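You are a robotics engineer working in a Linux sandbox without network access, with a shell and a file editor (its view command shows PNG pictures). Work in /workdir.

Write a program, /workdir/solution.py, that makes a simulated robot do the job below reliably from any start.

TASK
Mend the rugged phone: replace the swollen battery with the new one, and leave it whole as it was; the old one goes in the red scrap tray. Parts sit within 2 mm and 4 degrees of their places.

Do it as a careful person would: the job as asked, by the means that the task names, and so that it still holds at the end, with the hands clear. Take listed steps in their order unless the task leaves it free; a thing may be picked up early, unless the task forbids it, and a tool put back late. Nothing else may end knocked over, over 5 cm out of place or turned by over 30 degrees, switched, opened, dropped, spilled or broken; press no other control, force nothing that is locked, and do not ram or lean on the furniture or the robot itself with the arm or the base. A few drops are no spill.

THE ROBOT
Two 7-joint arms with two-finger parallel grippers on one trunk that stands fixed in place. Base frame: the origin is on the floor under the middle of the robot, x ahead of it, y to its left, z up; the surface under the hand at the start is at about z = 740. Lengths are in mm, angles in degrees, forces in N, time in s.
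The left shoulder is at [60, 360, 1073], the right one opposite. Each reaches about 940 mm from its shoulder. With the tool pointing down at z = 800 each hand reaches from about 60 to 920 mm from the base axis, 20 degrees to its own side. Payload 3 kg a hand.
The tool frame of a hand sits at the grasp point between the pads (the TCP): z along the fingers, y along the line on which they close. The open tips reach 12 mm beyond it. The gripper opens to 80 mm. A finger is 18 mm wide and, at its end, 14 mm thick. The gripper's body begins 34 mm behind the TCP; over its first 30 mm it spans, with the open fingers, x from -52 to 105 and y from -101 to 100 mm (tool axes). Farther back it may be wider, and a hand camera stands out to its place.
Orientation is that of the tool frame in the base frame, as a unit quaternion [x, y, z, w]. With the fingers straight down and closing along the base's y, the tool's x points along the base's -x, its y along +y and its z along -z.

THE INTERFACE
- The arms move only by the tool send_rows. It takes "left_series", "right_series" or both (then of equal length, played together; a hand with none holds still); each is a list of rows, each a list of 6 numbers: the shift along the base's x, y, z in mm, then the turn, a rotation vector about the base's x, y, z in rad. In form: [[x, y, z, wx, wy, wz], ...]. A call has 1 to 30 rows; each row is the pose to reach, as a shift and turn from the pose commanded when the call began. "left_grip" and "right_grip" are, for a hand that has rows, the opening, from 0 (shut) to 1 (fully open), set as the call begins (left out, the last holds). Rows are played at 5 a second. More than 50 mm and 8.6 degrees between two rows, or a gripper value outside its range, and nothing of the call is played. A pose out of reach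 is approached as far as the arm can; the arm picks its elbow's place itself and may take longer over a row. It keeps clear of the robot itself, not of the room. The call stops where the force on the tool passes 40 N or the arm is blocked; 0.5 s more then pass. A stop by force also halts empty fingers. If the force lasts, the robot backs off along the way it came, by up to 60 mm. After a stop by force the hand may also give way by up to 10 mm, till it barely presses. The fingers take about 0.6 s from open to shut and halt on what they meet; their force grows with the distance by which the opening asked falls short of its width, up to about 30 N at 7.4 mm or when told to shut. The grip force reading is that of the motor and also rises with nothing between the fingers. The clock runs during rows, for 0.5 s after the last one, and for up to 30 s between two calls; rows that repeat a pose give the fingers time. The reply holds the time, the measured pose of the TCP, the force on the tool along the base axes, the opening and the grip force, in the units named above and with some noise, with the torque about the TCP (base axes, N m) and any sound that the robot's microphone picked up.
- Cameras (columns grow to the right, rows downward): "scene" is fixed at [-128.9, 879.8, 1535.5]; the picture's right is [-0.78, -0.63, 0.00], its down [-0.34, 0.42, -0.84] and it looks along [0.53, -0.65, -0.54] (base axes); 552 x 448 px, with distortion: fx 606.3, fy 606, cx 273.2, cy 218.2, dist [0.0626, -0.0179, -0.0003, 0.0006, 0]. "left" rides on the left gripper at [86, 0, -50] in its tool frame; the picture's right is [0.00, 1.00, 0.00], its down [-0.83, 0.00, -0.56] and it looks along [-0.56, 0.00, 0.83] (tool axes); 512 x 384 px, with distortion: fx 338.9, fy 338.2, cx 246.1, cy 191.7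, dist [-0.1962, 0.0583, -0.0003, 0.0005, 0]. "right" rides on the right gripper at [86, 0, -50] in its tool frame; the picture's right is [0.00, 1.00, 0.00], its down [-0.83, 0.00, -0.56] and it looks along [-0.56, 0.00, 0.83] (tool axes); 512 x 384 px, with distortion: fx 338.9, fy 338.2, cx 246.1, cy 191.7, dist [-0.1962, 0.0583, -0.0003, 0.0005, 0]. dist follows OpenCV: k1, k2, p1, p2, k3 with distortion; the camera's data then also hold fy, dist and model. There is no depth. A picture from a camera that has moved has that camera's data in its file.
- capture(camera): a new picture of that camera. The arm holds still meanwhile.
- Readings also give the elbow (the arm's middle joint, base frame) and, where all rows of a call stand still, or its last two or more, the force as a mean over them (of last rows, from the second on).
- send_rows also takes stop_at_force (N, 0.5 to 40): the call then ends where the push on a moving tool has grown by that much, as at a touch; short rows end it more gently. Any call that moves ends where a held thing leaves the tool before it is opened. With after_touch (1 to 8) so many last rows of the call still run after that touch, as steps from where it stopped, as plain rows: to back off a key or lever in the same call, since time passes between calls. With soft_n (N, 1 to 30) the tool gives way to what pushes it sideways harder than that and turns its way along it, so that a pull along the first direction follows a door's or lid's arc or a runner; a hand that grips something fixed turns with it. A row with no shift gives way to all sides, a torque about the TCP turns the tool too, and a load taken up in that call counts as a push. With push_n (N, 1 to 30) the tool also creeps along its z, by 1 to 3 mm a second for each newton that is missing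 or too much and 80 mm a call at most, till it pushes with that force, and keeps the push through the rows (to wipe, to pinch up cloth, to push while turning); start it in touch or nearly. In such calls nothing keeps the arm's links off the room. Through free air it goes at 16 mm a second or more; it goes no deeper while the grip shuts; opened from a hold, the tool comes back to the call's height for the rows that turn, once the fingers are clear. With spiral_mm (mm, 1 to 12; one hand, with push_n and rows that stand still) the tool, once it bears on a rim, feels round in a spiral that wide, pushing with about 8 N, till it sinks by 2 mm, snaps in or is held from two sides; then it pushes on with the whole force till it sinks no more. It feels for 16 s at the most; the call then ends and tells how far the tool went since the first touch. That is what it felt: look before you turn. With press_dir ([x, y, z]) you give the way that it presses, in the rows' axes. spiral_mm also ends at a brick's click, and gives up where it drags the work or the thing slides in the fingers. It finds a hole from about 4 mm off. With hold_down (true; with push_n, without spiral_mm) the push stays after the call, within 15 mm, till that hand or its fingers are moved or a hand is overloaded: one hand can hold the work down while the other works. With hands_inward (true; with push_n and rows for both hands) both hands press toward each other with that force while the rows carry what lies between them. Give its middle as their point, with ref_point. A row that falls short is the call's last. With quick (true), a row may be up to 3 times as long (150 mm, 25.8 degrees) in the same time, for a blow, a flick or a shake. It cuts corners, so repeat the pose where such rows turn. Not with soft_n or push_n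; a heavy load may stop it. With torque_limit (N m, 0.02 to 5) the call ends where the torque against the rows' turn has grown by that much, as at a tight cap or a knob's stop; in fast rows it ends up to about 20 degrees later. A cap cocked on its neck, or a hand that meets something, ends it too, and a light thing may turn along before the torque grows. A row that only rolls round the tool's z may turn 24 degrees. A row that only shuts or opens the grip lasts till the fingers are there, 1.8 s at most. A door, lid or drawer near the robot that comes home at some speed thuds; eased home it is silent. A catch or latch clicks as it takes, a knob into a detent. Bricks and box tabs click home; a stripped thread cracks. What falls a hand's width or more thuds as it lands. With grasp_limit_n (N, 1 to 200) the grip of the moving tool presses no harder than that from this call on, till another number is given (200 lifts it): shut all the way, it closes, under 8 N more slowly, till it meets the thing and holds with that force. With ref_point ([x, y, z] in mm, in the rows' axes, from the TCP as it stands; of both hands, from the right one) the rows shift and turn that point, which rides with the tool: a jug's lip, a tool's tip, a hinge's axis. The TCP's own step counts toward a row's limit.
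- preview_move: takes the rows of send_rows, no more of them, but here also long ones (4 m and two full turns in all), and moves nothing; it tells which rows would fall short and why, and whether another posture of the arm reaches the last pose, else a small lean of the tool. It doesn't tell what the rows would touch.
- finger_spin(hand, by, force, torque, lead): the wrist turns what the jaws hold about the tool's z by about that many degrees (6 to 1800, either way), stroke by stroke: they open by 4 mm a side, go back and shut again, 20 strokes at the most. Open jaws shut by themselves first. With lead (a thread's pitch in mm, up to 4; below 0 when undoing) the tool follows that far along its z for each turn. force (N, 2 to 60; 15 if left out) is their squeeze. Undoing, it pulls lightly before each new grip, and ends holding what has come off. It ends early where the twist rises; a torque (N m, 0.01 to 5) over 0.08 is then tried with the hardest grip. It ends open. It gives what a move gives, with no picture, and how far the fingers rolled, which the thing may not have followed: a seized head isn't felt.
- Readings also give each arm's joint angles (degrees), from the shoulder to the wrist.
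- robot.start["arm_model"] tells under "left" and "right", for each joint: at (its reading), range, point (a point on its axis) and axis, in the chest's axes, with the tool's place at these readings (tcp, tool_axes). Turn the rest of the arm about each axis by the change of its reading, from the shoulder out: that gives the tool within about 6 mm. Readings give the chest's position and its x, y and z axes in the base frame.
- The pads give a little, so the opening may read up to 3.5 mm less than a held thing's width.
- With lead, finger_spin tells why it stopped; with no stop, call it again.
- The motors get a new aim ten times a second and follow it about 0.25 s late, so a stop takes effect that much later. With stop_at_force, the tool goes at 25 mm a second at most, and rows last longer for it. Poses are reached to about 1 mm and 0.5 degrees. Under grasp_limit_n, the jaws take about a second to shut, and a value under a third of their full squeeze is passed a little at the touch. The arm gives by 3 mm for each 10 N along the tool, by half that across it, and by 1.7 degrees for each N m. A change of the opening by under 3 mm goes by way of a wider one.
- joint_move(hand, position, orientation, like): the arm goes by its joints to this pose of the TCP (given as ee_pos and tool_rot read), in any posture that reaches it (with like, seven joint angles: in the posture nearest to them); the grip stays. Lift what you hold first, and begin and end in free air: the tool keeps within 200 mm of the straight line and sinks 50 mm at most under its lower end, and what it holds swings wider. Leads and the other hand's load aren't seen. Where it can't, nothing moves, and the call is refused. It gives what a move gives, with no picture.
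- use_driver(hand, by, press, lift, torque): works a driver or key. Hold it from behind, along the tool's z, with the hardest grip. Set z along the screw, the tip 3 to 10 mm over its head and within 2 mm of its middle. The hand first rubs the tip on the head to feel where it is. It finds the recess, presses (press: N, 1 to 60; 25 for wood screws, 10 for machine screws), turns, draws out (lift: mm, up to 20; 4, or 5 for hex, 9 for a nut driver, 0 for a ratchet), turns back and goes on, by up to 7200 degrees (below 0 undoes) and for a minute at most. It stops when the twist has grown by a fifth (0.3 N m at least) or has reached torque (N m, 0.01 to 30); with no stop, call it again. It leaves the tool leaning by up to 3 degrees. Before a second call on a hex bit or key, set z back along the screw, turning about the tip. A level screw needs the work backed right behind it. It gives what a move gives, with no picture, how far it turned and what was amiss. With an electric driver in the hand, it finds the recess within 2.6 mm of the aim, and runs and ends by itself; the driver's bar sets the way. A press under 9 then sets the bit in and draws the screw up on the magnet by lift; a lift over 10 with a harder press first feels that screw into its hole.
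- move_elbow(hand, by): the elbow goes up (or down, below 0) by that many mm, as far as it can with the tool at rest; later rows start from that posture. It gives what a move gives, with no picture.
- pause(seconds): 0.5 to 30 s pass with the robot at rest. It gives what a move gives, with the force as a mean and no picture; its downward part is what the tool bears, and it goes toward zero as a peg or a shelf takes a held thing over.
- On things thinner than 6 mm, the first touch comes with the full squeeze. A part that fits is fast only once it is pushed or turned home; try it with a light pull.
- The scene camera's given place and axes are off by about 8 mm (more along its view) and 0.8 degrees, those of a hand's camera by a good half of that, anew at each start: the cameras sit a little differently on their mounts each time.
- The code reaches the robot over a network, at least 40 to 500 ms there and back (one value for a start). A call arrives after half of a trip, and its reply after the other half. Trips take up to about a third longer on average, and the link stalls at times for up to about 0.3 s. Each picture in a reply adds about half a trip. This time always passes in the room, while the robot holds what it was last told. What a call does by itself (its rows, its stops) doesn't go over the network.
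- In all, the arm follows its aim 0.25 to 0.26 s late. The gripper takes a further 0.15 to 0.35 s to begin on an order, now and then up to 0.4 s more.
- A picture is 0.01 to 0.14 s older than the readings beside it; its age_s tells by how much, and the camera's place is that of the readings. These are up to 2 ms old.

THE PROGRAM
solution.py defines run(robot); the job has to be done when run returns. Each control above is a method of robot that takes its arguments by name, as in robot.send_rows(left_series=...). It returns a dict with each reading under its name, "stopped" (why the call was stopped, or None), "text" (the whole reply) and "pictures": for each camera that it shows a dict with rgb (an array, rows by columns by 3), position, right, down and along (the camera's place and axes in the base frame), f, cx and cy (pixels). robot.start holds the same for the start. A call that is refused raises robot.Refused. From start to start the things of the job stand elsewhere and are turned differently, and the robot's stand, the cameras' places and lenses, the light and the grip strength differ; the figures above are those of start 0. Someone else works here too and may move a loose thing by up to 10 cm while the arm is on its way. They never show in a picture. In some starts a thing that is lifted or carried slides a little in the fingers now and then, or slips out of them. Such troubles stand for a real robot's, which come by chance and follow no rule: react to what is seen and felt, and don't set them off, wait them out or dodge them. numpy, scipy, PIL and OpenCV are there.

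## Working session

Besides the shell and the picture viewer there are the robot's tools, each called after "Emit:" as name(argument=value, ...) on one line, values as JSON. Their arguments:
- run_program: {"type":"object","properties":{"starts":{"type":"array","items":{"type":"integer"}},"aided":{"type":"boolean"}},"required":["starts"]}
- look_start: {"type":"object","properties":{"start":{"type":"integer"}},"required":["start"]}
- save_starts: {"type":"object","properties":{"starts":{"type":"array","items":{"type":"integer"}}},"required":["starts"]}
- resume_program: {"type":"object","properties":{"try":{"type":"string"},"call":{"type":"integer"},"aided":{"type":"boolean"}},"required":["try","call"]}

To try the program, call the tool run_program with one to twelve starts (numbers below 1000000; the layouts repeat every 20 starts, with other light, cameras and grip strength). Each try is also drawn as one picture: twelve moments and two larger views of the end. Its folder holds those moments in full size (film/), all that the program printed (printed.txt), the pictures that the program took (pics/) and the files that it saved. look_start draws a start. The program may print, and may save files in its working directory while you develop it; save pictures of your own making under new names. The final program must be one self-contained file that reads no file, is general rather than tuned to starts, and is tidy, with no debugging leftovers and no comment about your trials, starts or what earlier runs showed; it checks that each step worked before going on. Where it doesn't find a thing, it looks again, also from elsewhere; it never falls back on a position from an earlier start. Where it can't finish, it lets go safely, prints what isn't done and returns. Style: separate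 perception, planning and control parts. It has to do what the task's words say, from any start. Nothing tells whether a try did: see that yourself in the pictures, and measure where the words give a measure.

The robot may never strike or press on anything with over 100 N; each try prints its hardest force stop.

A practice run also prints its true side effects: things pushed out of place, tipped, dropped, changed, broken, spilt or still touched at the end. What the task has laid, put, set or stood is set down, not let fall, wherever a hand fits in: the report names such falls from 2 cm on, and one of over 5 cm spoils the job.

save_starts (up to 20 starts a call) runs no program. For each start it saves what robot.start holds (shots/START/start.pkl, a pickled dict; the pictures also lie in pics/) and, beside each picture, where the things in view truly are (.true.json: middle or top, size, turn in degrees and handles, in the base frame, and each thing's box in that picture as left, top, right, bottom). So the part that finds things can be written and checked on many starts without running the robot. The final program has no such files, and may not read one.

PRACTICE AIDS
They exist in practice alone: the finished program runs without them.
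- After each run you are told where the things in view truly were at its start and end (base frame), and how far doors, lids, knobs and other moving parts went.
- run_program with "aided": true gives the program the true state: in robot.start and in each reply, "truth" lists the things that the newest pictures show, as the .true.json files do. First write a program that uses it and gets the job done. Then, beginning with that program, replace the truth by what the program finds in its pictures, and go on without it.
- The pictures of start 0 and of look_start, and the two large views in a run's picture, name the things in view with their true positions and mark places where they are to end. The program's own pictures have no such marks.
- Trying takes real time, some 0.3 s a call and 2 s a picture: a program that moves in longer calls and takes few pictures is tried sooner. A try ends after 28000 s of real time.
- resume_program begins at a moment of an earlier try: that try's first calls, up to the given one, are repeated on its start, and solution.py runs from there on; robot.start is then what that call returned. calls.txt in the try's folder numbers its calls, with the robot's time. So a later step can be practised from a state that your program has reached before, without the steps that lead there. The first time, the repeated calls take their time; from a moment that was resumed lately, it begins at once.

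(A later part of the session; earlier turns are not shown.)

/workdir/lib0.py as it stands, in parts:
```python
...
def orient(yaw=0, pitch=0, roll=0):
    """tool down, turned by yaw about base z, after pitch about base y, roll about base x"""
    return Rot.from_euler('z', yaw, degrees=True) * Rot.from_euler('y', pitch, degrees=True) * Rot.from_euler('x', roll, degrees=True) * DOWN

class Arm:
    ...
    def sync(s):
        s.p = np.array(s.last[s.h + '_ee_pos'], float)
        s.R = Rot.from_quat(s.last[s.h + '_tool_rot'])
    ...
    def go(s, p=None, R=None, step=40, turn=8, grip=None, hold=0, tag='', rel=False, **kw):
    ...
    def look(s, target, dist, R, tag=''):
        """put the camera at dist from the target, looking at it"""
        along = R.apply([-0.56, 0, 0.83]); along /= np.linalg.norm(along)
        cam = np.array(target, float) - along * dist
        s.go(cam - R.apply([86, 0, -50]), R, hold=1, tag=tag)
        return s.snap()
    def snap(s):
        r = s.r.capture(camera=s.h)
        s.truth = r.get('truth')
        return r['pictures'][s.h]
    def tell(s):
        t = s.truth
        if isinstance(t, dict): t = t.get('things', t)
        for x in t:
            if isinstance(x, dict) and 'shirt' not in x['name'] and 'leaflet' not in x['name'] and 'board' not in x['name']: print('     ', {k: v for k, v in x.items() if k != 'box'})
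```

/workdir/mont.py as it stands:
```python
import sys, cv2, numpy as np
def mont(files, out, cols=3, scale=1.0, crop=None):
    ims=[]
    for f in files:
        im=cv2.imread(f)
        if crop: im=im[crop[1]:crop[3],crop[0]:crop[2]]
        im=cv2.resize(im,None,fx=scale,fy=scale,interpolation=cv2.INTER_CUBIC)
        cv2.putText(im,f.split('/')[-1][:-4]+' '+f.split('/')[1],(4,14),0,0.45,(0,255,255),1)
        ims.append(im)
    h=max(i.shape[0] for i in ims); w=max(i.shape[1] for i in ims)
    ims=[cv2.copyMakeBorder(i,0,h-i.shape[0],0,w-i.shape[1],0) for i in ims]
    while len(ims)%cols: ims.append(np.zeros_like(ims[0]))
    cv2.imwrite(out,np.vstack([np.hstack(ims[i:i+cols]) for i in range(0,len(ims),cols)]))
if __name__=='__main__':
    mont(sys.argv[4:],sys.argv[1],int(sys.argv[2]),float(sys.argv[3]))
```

View /workdir/my/m.png

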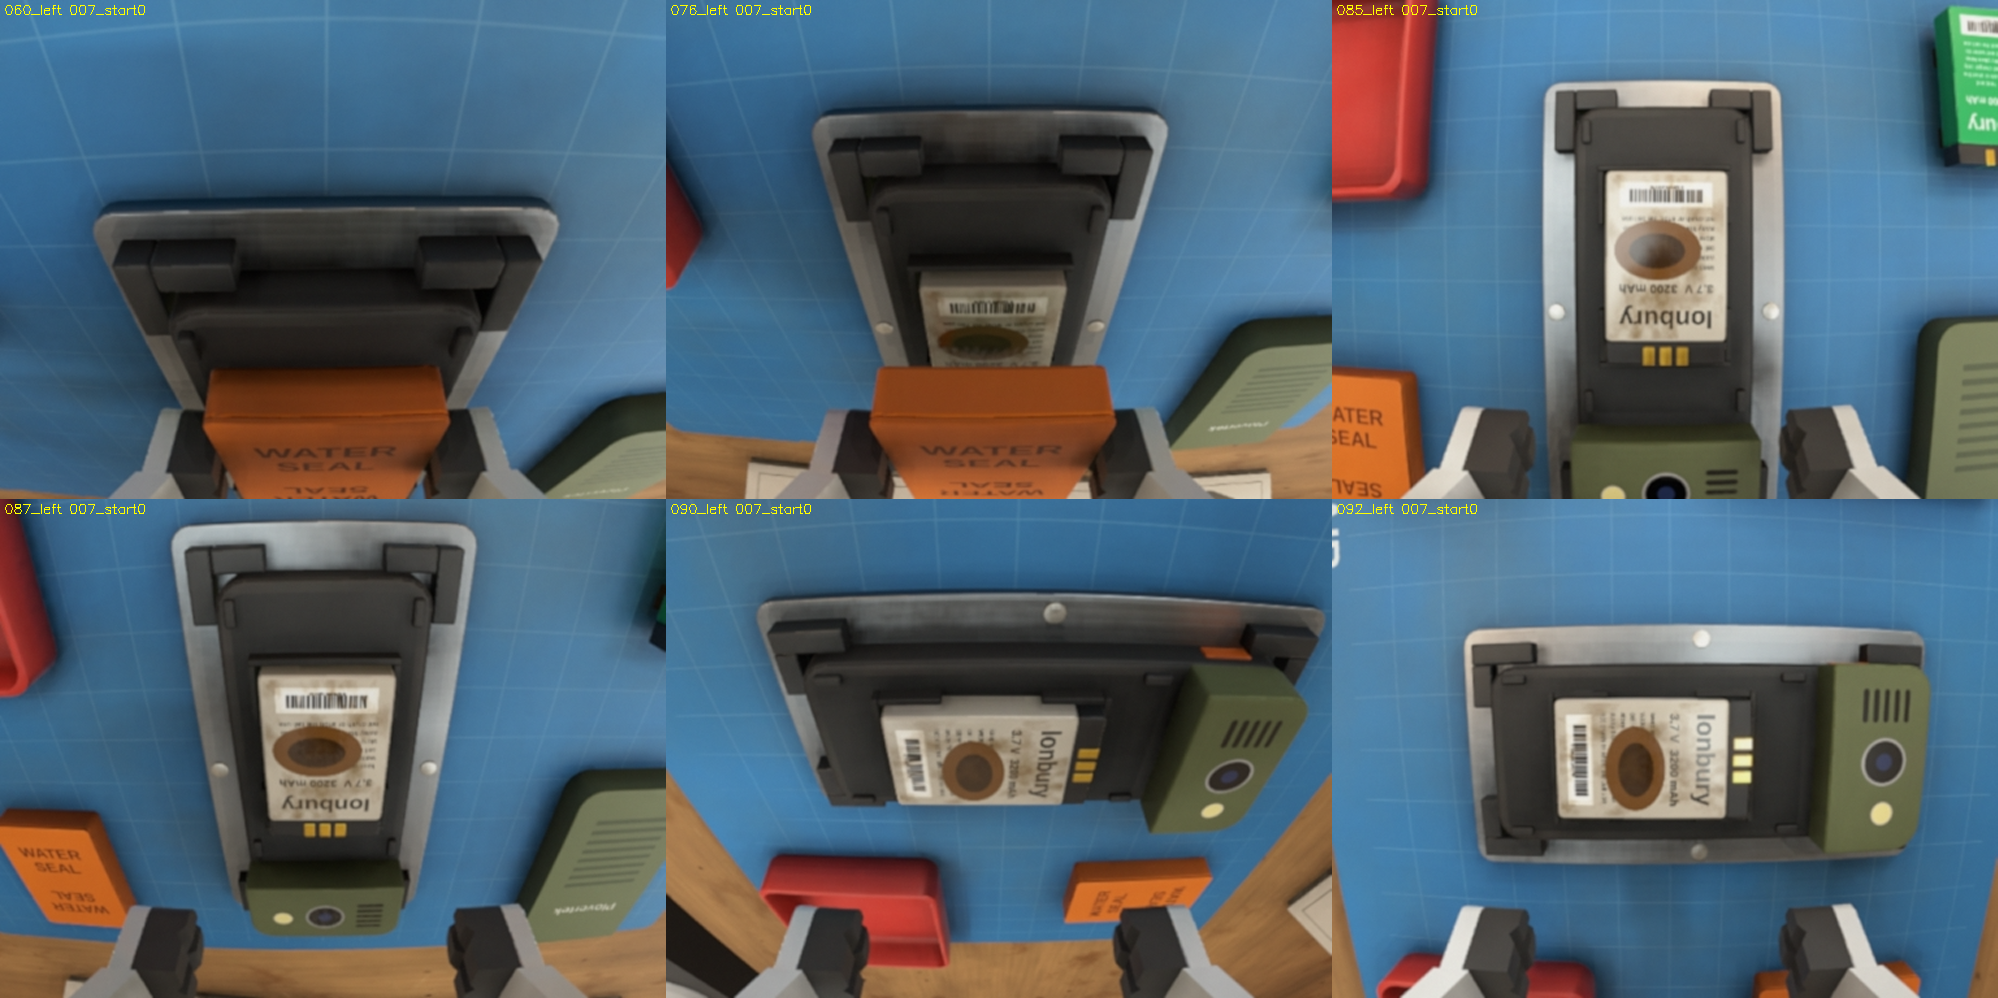

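```bash
cd /workdir; cat > exp6.py <<'EOF'
def views(L, c):
    L.look(c, 125, orient(0,34))
    L.look(c, 125, orient(0,0))
    L.look(c, 125, orient(-90,-10))
    L.look(c, 125, orient(-90,25)); L.tell()
    L.go([467,75,860], orient())
def hold(Rr):
    Rr.go([580,75,900], orient(180,-26))
    Rr.go([541,75,800], hold=2, step=25, grip=20, tag='holder')
    Rr.go([541,75,788], step=1.5, stop_at_force=3, tag='touch')
    Rr.go(hold=3, push_n=6, hold_down=True, press_dir=[0,0,-1], tag='hold'); Rr.sync()
def unhold(Rr):
    Rr.go([5,0,20], step=10, rel=True)
    Rr.go([590,75,920])
    Rr.go([560,-250,1000], orient(170,0))
def run(robot):
    L = Arm(robot, 'left'); Rr = Arm(robot, 'right')
    L.go([467,75.5,800], orient(0,-14), hold=1, grip=50)
    L.go([467,75.5,779.2], step=8, hold=1)
    L.go(grip=0, hold=4, tag='shut')
    hold(Rr)
    L.snap()
    for k in range(8):
        L.go([0,0,1.0], hold=2, tag='lift', rel=True)
    unhold(Rr)
    L.go([0,0,26], step=5, hold=2, tag='lift', rel=True)
    L.snap(); L.tell()
    L.go([401,-60,813], orient(0,0), hold=1)
    L.go([401,-60,775], hold=1)
    L.go([401,-60,758], step=1.5, stop_at_force=3, tag='down')
    L.snap()
    L.go(grip=50, hold=3)
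    L.go([401,-60,860])
    L.snap()
    views(L, [467,75,765])
EOF
cat lib0.py exp6.py > solution.py
```

```text
(no output)
```

Emit:
resume_program(try="007_start0", call=73, aided=true)

```text
start 0: the program ran to its end; ended at 173 s after 37 calls; force stops 0; side effects: none; picture: runs/008_start0/film.png
truly, at the start (base frame, mm): new battery middle [403.0, 195.0, 762.0], turned -90.0 degrees; phone back cover middle [467.0, 75.0, 771.0], turned -90.0 degrees; scrap red top [401.0, -60.0, 753.0], turned -90.0 degrees; rugged phone middle [483.0, 75.0, 766.0], turned -90.0 degrees; phone repair board middle [473.0, 75.0, 750.0], turned -90.0 degrees; red scrap tray middle [401.0, -60.0, 760.0], turned -90.0 degrees; rugged phone leaflet middle [794.0, 95.0, 873.0], turned -97.0 degrees; red staff t-shirt middle [402.0, 581.0, 782.0]
truly, at the end (base frame, mm): new battery middle [403.0, 195.0, 762.0], turned -90.0 degrees; inner seal lid middle [542.0, -40.0, 755.0], turned -90.0 degrees; phone back cover middle [540.0, 200.0, 756.0], turned -90.0 degrees; swollen battery middle [398.0, -59.0, 758.0], turned -90.0 degrees; scrap red top [401.0, -60.0, 753.0], turned -90.0 degrees; rugged phone middle [483.0, 76.0, 766.0], turned -90.0 degrees; phone repair board middle [473.0, 75.0, 750.0], turned -90.0 degrees; red scrap tray middle [401.0, -60.0, 760.0], turned -90.0 degrees; rugged phone leaflet middle [794.0, 95.0, 873.0], turned -97.0 degrees
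   t=153.9 cmd=[401.0, -60.0, 775.0] pos=[401.7, -59.1, 775.3] rpy=[0.3, 0.0, -0.3] F=[-0.6, -0.1, 1.1] T=[0.04, -0.07, 0.05] w=34.7 gf=29.4 stop=False []
down           t=155.1 cmd=[401.8, -59.1, 775.3] pos=[401.8, -59.1, 775.3] rpy=[0.3, 0.0, -0.2] F=[0.0, -0.1, 1.0] T=[0.01, -0.06, -0.01] w=34.7 gf=29.3 stop=True ['stopped in row 2 (left hand): the force on the tool changed by as much as was asked; the commanded pose now li']
               t=157.4 cmd=[401.8, -59.1, 775.3] pos=[401.8, -59.1, 775.3] rpy=[0.3, 0.0, -0.2] F=[0.4, 0.4, -0.1] T=[0.01, 0.04, 0.0] w=49.9 gf=0.1 stop=False ['left_mean force: [0.04, 0.09, 0.05]', 'right_mean force: [0.26, 0.19, -0.2]']
               t=158.8 cmd=[401.0, -60.0, 860.0] pos=[400.9, -60.4, 859.9] rpy=[0.3, 0.0, -0.3] F=[1.1, 0.2, -1.3] T=[-0.01, 0.04, -0.01] w=49.9 gf=0.1 stop=False []
               t=161.1 cmd=[510.3, 75.0, 800.5] pos=[509.4, 76.4, 800.3] rpy=[-0.2, 33.8, 0.1] F=[-0.6, -0.1, -0.6] T=[-0.03, -0.03, 0.04] w=49.9 gf=0.2 stop=False []
               t=163.4 cmd=[483.1, 75.0, 818.6] pos=[483.5, 73.9, 819.0] rpy=[-0.2, -0.1, 0.0] F=[-0.4, -0.6, 0.4] T=[0.01, 0.01, 0.0] w=49.9 gf=0.1 stop=False []
               t=167.1 cmd=[467.0, 68.5, 820.6] pos=[466.8, 68.2, 820.4] rpy=[-0.1, -9.8, -89.7] F=[0.8, 0.9, 0.3] T=[-0.03, -0.02, 0.01] w=49.9 gf=0.0 stop=False []
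               t=169.5 cmd=[467.0, 37.8, 806.8] pos=[467.5, 38.0, 807.8] rpy=[0.1, 25.2, -89.5] F=[0.2, -0.4, 0.1] T=[0.01, 0.0, -0.03] w=49.9 gf=0.0 stop=False []
      {'name': 'new battery', 'centre': [403.0, 195.0, 762.0], 'size': [36.0, 58.0, 9.0], 'yaw': -90.0, 'tilt': 0, 'foot_top_z': [757.0, 766.0]}
      {'name': 'inner seal lid', 'centre': [542.0, -40.0, 755.0], 'size': [46.0, 68.0, 12.0], 'yaw': -90.0, 'tilt': 0, 'foot_top_z': [749.0, 761.0]}
      {'name': 'phone back cover', 'centre': [540.0, 200.0, 756.0], 'size': [58.0, 103.0, 14.0], 'yaw': -90.0, 'tilt': 0, 'foot_top_z': [749.0, 763.0]}
      {'name': 'scrap red', 'top': [401.0, -60.0, 753.0], 'size': [94.0, 78.0], 'yaw': -90.0}
      {'name': 'rugged phone', 'centre': [483.0, 76.0, 766.0], 'size': [58.0, 136.0, 25.0], 'yaw': -90.0, 'tilt': 0, 'foot_top_z': [753.0, 778.0]}
      {'name': 'red scrap tray', 'centre': [401.0, -60.0, 760.0], 'size': [100.0, 84.0, 22.0], 'yaw': -90.0, 'tilt': 0, 'foot_top_z': [749.0, 771.0]}
               t=173.1 cmd=[467.0, 75.0, 860.0] pos=[466.6, 75.2, 859.3] rpy=[-0.2, -0.5, 0.1] F=[0.2, 0.2, -1.1] T=[-0.02, -0.02, 0.0] w=49.9 gf=0.0 stop=False []
```

```bash
cd /workdir; grep -v "^      {" runs/008_start0/printed.txt | cut -c1-300 | head -20; cat runs/008_start0/calls.txt | wc -l;  python mont.py my/m.png 3 1.3 $(ls runs/008_start0/pics/*.png | grep -v 000_)
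```

```text
               t=119.3 cmd=[467.0, 75.5, 800.0] pos=[466.8, 75.8, 800.8] rpy=[0.4, -14.1, -0.0] F=[-0.1, 0.0, 0.5] T=[0.0, 0.0, 0.01] w=50.1 gf=0.1 stop=False []
               t=120.8 cmd=[467.0, 75.5, 779.2] pos=[466.8, 75.7, 778.4] rpy=[0.4, -14.1, -0.0] F=[0.1, -0.3, 0.0] T=[0.0, -0.02, -0.01] w=50.1 gf=0.0 stop=False []
shut           t=122.8 cmd=[467.0, 75.5, 779.2] pos=[466.8, 75.7, 778.3] rpy=[0.2, -14.1, -0.0] F=[-1.1, 0.2, 0.1] T=[0.04, 0.0, -0.01] w=35.2 gf=29.8 stop=False ['left_mean force: [0.06, -0.02, 0.08]', 'right_mean force: [0.04, -0.04, -0.03]']
               t=125.3 cmd=[580.0, 75.0, 900.0] pos=[581.1, 75.4, 899.2] rpy=[0.3, -25.9, 179.8] F=[0.7, -1.0, 0.6] T=[0.04, 0.05, -0.03] w=20.3 gf=0.1 stop=False []
holder         t=127.5 cmd=[541.0, 75.0, 800.0] pos=[539.8, 74.2, 801.8] rpy=[0.2, -25.9, 179.8] F=[0.6, -0.2, 0.5] T=[-0.01, -0.01, 0.0] w=20.3 gf=0.1 stop=False ['left_mean force: [-0.4, 0.16, -0.23]', 'right_mean force: [0.22, -0.16, -0.21]']
touch          t=129.7 cmd=[540.7, 75.2, 793.1] pos=[540.7, 75.2, 793.1] rpy=[0.2, -25.9, 179.9] F=[-0.4, 0.1, 0.1] T=[-0.01, 0.02, -0.03] w=20.3 gf=0.1 stop=True ['stopped in row 7 (right hand): the force on the tool changed by as much as was asked; the commanded pose now l']
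hold           t=131.3 cmd=[540.7, 75.2, 793.1] pos=[540.7, 75.3, 793.0] rpy=[0.2, -25.9, 179.8] F=[-2.1, -2.8, 7.2] T=[0.05, 0.04, 0.0] w=19.9 gf=0.1 stop=False ['left_mean force: [0.15, -0.13, 0.03]', 'right_mean force: [-2.19, -1.78, 6.12]', 'right_still pressing with: 6']
lift           t=133.1 cmd=[467.0, 75.5, 780.2] pos=[466.5, 75.3, 779.1] rpy=[0.2, -14.1, -0.0] F=[0.0, -0.3, -0.5] T=[0.0, 0.05, 0.01] w=35.2 gf=29.7 stop=False ['left_mean force: [-0.32, -0.38, -0.28]', 'right_mean force: [-1.31, -1.15, 6.2]', 'right_still pressing with: 6']
lift           t=134.5 cmd=[467.0, 75.5, 781.2] pos=[467.0, 75.7, 780.1] rpy=[0.2, -14.1, -0.1] F=[-0.3, -0.6, -0.4] T=[-0.02, 0.0, -0.02] w=35.2 gf=30.0 stop=False ['left_mean force: [-0.31, 0.09, 0.0]', 'right_mean force: [-1.07, -1.29, 5.52]', 'right_still pressing with: 6']
lift           t=135.8 cmd=[467.0, 75.5, 782.2] pos=[467.2, 75.9, 780.8] rpy=[0.2, -14.1, -0.0] F=[-0.2, 0.3, -0.7] T=[0.04, -0.02, -0.02] w=35.2 gf=29.5 stop=False ['left_mean force: [-0.29, 0.03, -0.45]', 'right_mean force: [-1.85, -1.13, 5.94]', 'right_still pressing with: 6']
lift           t=137.3 cmd=[467.0, 75.5, 783.2] pos=[467.2, 75.9, 781.8] rpy=[0.2, -14.1, -0.0] F=[0.7, 0.1, -1.0] T=[0.02, 0.0, -0.02] w=35.2 gf=29.6 stop=False ['left_mean force: [-0.02, -0.1, -0.51]', 'right_mean force: [-1.09, -1.3, 5.94]', 'right_still pressing with: 6']
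lift           t=138.6 cmd=[467.0, 75.5, 784.2] pos=[467.0, 75.9, 782.6] rpy=[0.2, -14.1, -0.1] F=[0.1, 0.2, 0.1] T=[-0.02, 0.0, 0.0] w=35.2 gf=29.8 stop=False ['left_mean force: [-0.09, -0.06, -0.21]', 'right_mean force: [-1.34, -1.13, 6.05]', 'right_still pressing with: 6']
lift           t=140.0 cmd=[467.0, 75.5, 785.2] pos=[466.9, 75.9, 783.7] rpy=[0.2, -14.1, -0.0] F=[-0.5, 0.0, -1.2] T=[-0.02, 0.01, 0.02] w=34.9 gf=28.7 stop=False ['left_mean force: [-0.4, -0.08, -0.33]', 'right_mean force: [-2.34, -2.32, 6.83]', 'right_still pressing with: 6']
lift           t=141.4 cmd=[467.0, 75.5, 786.2] pos=[467.1, 75.9, 784.4] rpy=[0.2, -14.1, -0.0] F=[0.0, 0.2, -0.1] T=[0.01, -0.01, 0.01] w=34.9 gf=28.9 stop=False ['left_mean force: [-0.12, -0.04, -0.71]', 'right_mean force: [-1.3, -1.53, 5.9]', 'right_still pressing with: 6']
lift           t=142.7 cmd=[467.0, 75.5, 787.2] pos=[466.7, 75.8, 786.0] rpy=[0.2, -14.1, -0.0] F=[-0.3, -0.3, -0.9] T=[-0.04, 0.04, -0.01] w=34.9 gf=29.0 stop=False ['left_mean force: [0.01, 0.03, -0.58]', 'right_mean force: [-0.52, -1.09, 5.73]', 'right_still pressing with: 6']
               t=144.1 cmd=[545.7, 75.3, 813.0] pos=[546.0, 74.8, 810.7] rpy=[0.3, -25.9, 179.8] F=[-0.9, 0.4, -0.6] T=[0.02, 0.03, -0.01] w=20.5 gf=0.2 stop=False []
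               t=145.4 cmd=[590.0, 75.0, 920.0] pos=[590.0, 74.1, 919.6] rpy=[0.1, -25.9, 179.8] F=[0.0, -0.2, -0.4] T=[-0.05, 0.01, -0.01] w=20.5 gf=0.0 stop=False []
               t=148.2 cmd=[560.0, -250.0, 1000.0] pos=[558.8, -249.4, 1001.0] rpy=[-0.3, -0.0, 170.1] F=[-0.5, -0.7, 0.5] T=[0.01, 0.01, 0.03] w=20.5 gf=0.0 stop=False []
lift           t=150.6 cmd=[467.0, 75.5, 813.2] pos=[466.7, 75.8, 812.4] rpy=[0.2, -14.1, -0.0] F=[0.6, -0.9, -0.8] T=[-0.01, 0.01, 0.0] w=34.9 gf=28.3 stop=False ['left_mean force: [0.4, 0.36, -0.69]', 'right_mean force: [-0.38, 0.03, 0.11]']
               t=152.7 cmd=[401.0, -60.0, 813.0] pos=[400.9, -61.1, 813.2] rpy=[0.3, 0.1, -0.3] F=[-0.3, -0.5, -0.3] T=[-0.02, -0.02, -0.03] w=34.9 gf=28.9 stop=False []
110
```

View /workdir/my/m.png

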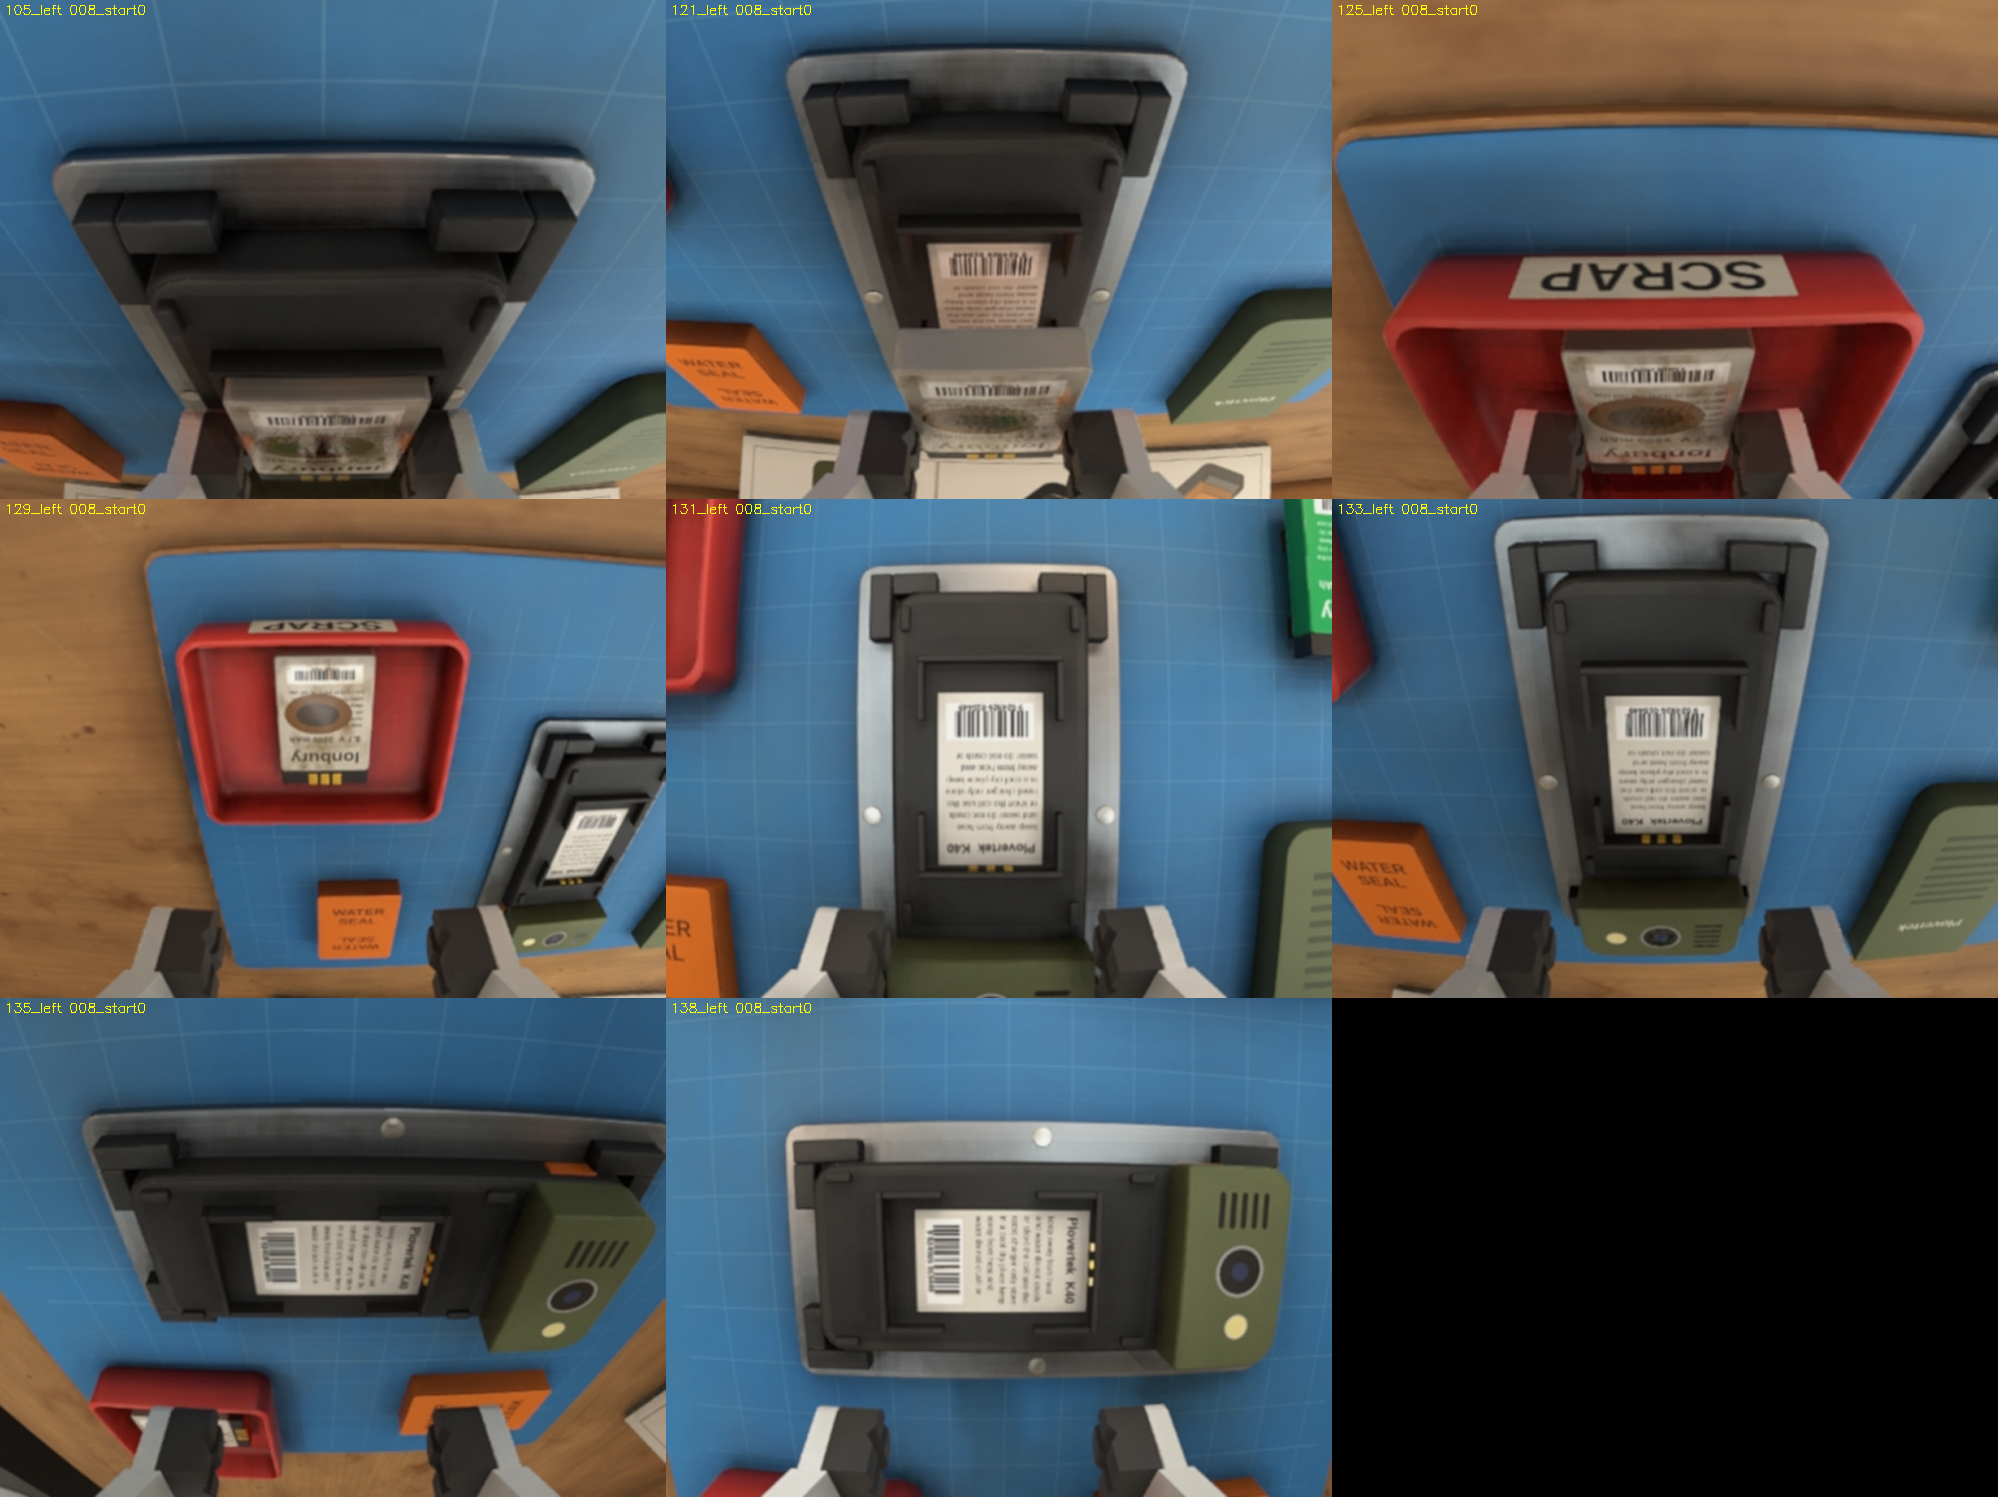

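```bash
cd /workdir; cat > exp7.py <<'EOF'
def settle(L, p, R):
    for k in range(3):
        L.go(p, R, hold=2, tag='settle')
        if np.linalg.norm(L.pos-p)<0.35: break
def run(robot):
    L = Arm(robot, 'left'); Rr = Arm(robot, 'right')
    for name,src,ztop,w,zt in (('bat',[403,195],766,50,773),('lid',[542,-40],761,60,776),('cover',[540,200],763,72,778)):
        h={'bat':9,'lid':12,'cover':14}[name]
        zg=ztop-h+13.5
        L.go(src+[830], orient(0,0), hold=1, grip=w)
        L.go(src+[zg+10], hold=1)
        settle(L, src+[zg], orient())
        L.go(grip=0, hold=4, tag='shut')
        L.go([0,0,50], step=15, rel=True)
        L.go([467,75.5,815], hold=1)
        L.snap(); L.tell()
        settle(L, [467,75.5,790], orient())
        L.snap()
        L.go([0,0,-20], step=1, stop_at_force=3, rel=True, tag='down')
        L.snap()
        for k in range(8 if name!='bat' else 2):
            L.go([0,0,-1], hold=2, rel=True, tag='press')
        L.snap(); L.tell()
        L.go(grip=w, hold=3)
        L.go([467,75,860])
        L.snap(); L.tell()
EOF
cat lib0.py exp7.py > solution.py
```

```text
(no output)
```

Emit:
resume_program(try="008_start0", call=110, aided=true)

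```text
start 0: the program ran to its end; ended at 274 s after 73 calls; force stops 0; side effects: none; picture: runs/009_start0/film.png
truly, at the start (base frame, mm): new battery middle [403.0, 195.0, 762.0], turned -90.0 degrees; phone back cover middle [467.0, 75.0, 771.0], turned -90.0 degrees; scrap red top [401.0, -60.0, 753.0], turned -90.0 degrees; rugged phone middle [483.0, 75.0, 766.0], turned -90.0 degrees; phone repair board middle [473.0, 75.0, 750.0], turned -90.0 degrees; red scrap tray middle [401.0, -60.0, 760.0], turned -90.0 degrees; rugged phone leaflet middle [794.0, 95.0, 873.0], turned -97.0 degrees; red staff t-shirt middle [402.0, 581.0, 782.0]
truly, at the end (base frame, mm): phone back cover middle [468.0, 75.0, 771.0], turned -90.0 degrees; swollen battery middle [413.0, 26.0, 760.0], turned 86.0 degrees; scrap red top [402.0, -52.0, 753.0], turned -89.0 degrees; rugged phone middle [484.0, 75.0, 766.0], turned -90.0 degrees; phone repair board middle [473.0, 75.0, 750.0], turned -90.0 degrees; red scrap tray middle [402.0, -52.0, 760.0], turned -89.0 degrees; rugged phone leaflet middle [794.0, 95.0, 873.0], turned -97.0 degrees
 0.25, 0.01] w=57.2 gf=29.7 stop=False ['left_mean force: [-2.95, 3.15, 20.37]', 'right_mean force: [-0.04, -0.21, -0.06]']
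      {'name': 'new battery', 'centre': [468.0, 75.0, 769.0], 'size': [36.0, 58.0, 9.0], 'yaw': -90.0, 'tilt': 0, 'foot_top_z': [764.0, 773.0]}
      {'name': 'inner seal lid', 'centre': [468.0, 75.0, 770.0], 'size': [46.0, 68.0, 12.0], 'yaw': -90.0, 'tilt': 0, 'foot_top_z': [764.0, 776.0]}
      {'name': 'phone back cover', 'centre': [468.0, 75.0, 771.0], 'size': [58.0, 103.0, 14.0], 'yaw': -90.0, 'tilt': 0, 'foot_top_z': [764.0, 778.0]}
      {'name': 'swollen battery', 'centre': [413.0, 26.0, 760.0], 'size': [36.0, 58.0, 9.0], 'yaw': 86.0, 'tilt': 158, 'foot_top_z': [749.0, 771.0]}
      {'name': 'scrap red', 'top': [402.0, -52.0, 753.0], 'size': [94.0, 78.0], 'yaw': -89.0}
      {'name': 'rugged phone', 'centre': [484.0, 75.0, 766.0], 'size': [58.0, 136.0, 25.0], 'yaw': -90.0, 'tilt': 0, 'foot_top_z': [753.0, 778.0]}
      {'name': 'red scrap tray', 'centre': [402.0, -52.0, 760.0], 'size': [100.0, 84.0, 22.0], 'yaw': -89.0, 'tilt': 0, 'foot_top_z': [749.0, 771.0]}
               t=272.4 cmd=[467.2, 75.6, 769.1] pos=[467.4, 74.9, 776.9] rpy=[0.0, -0.2, -0.1] F=[-0.3, -0.6, -0.2] T=[0.01, -0.01, 0.02] w=72.4 gf=0.1 stop=False ['left_mean force: [-0.13, 0.15, 0.14]', 'right_mean force: [0.02, 0.0, 0.08]']
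               t=273.8 cmd=[467.0, 75.0, 860.0] pos=[466.6, 76.5, 851.2] rpy=[0.0, -0.2, -0.1] F=[0.3, -0.3, -0.9] T=[-0.02, -0.02, -0.02] w=72.4 gf=0.1 stop=False []
      {'name': 'new battery', 'centre': [467.0, 75.0, 769.0], 'size': [36.0, 58.0, 9.0], 'yaw': -90.0, 'tilt': 0, 'foot_top_z': [764.0, 773.0]}
      {'name': 'inner seal lid', 'centre': [468.0, 75.0, 770.0], 'size': [46.0, 68.0, 12.0], 'yaw': -90.0, 'tilt': 0, 'foot_top_z': [764.0, 776.0]}
      {'name': 'phone back cover', 'centre': [468.0, 75.0, 771.0], 'size': [58.0, 103.0, 14.0], 'yaw': -90.0, 'tilt': 0, 'foot_top_z': [764.0, 778.0]}
      {'name': 'swollen battery', 'centre': [413.0, 26.0, 760.0], 'size': [36.0, 58.0, 9.0], 'yaw': 86.0, 'tilt': 158, 'foot_top_z': [749.0, 771.0]}
      {'name': 'scrap red', 'top': [402.0, -52.0, 753.0], 'size': [94.0, 78.0], 'yaw': -89.0}
      {'name': 'rugged phone', 'centre': [484.0, 75.0, 766.0], 'size': [58.0, 136.0, 25.0], 'yaw': -90.0, 'tilt': 0, 'foot_top_z': [753.0, 778.0]}
      {'name': 'red scrap tray', 'centre': [402.0, -52.0, 760.0], 'size': [100.0, 84.0, 22.0], 'yaw': -89.0, 'tilt': 0, 'foot_top_z': [749.0, 771.0]}
```

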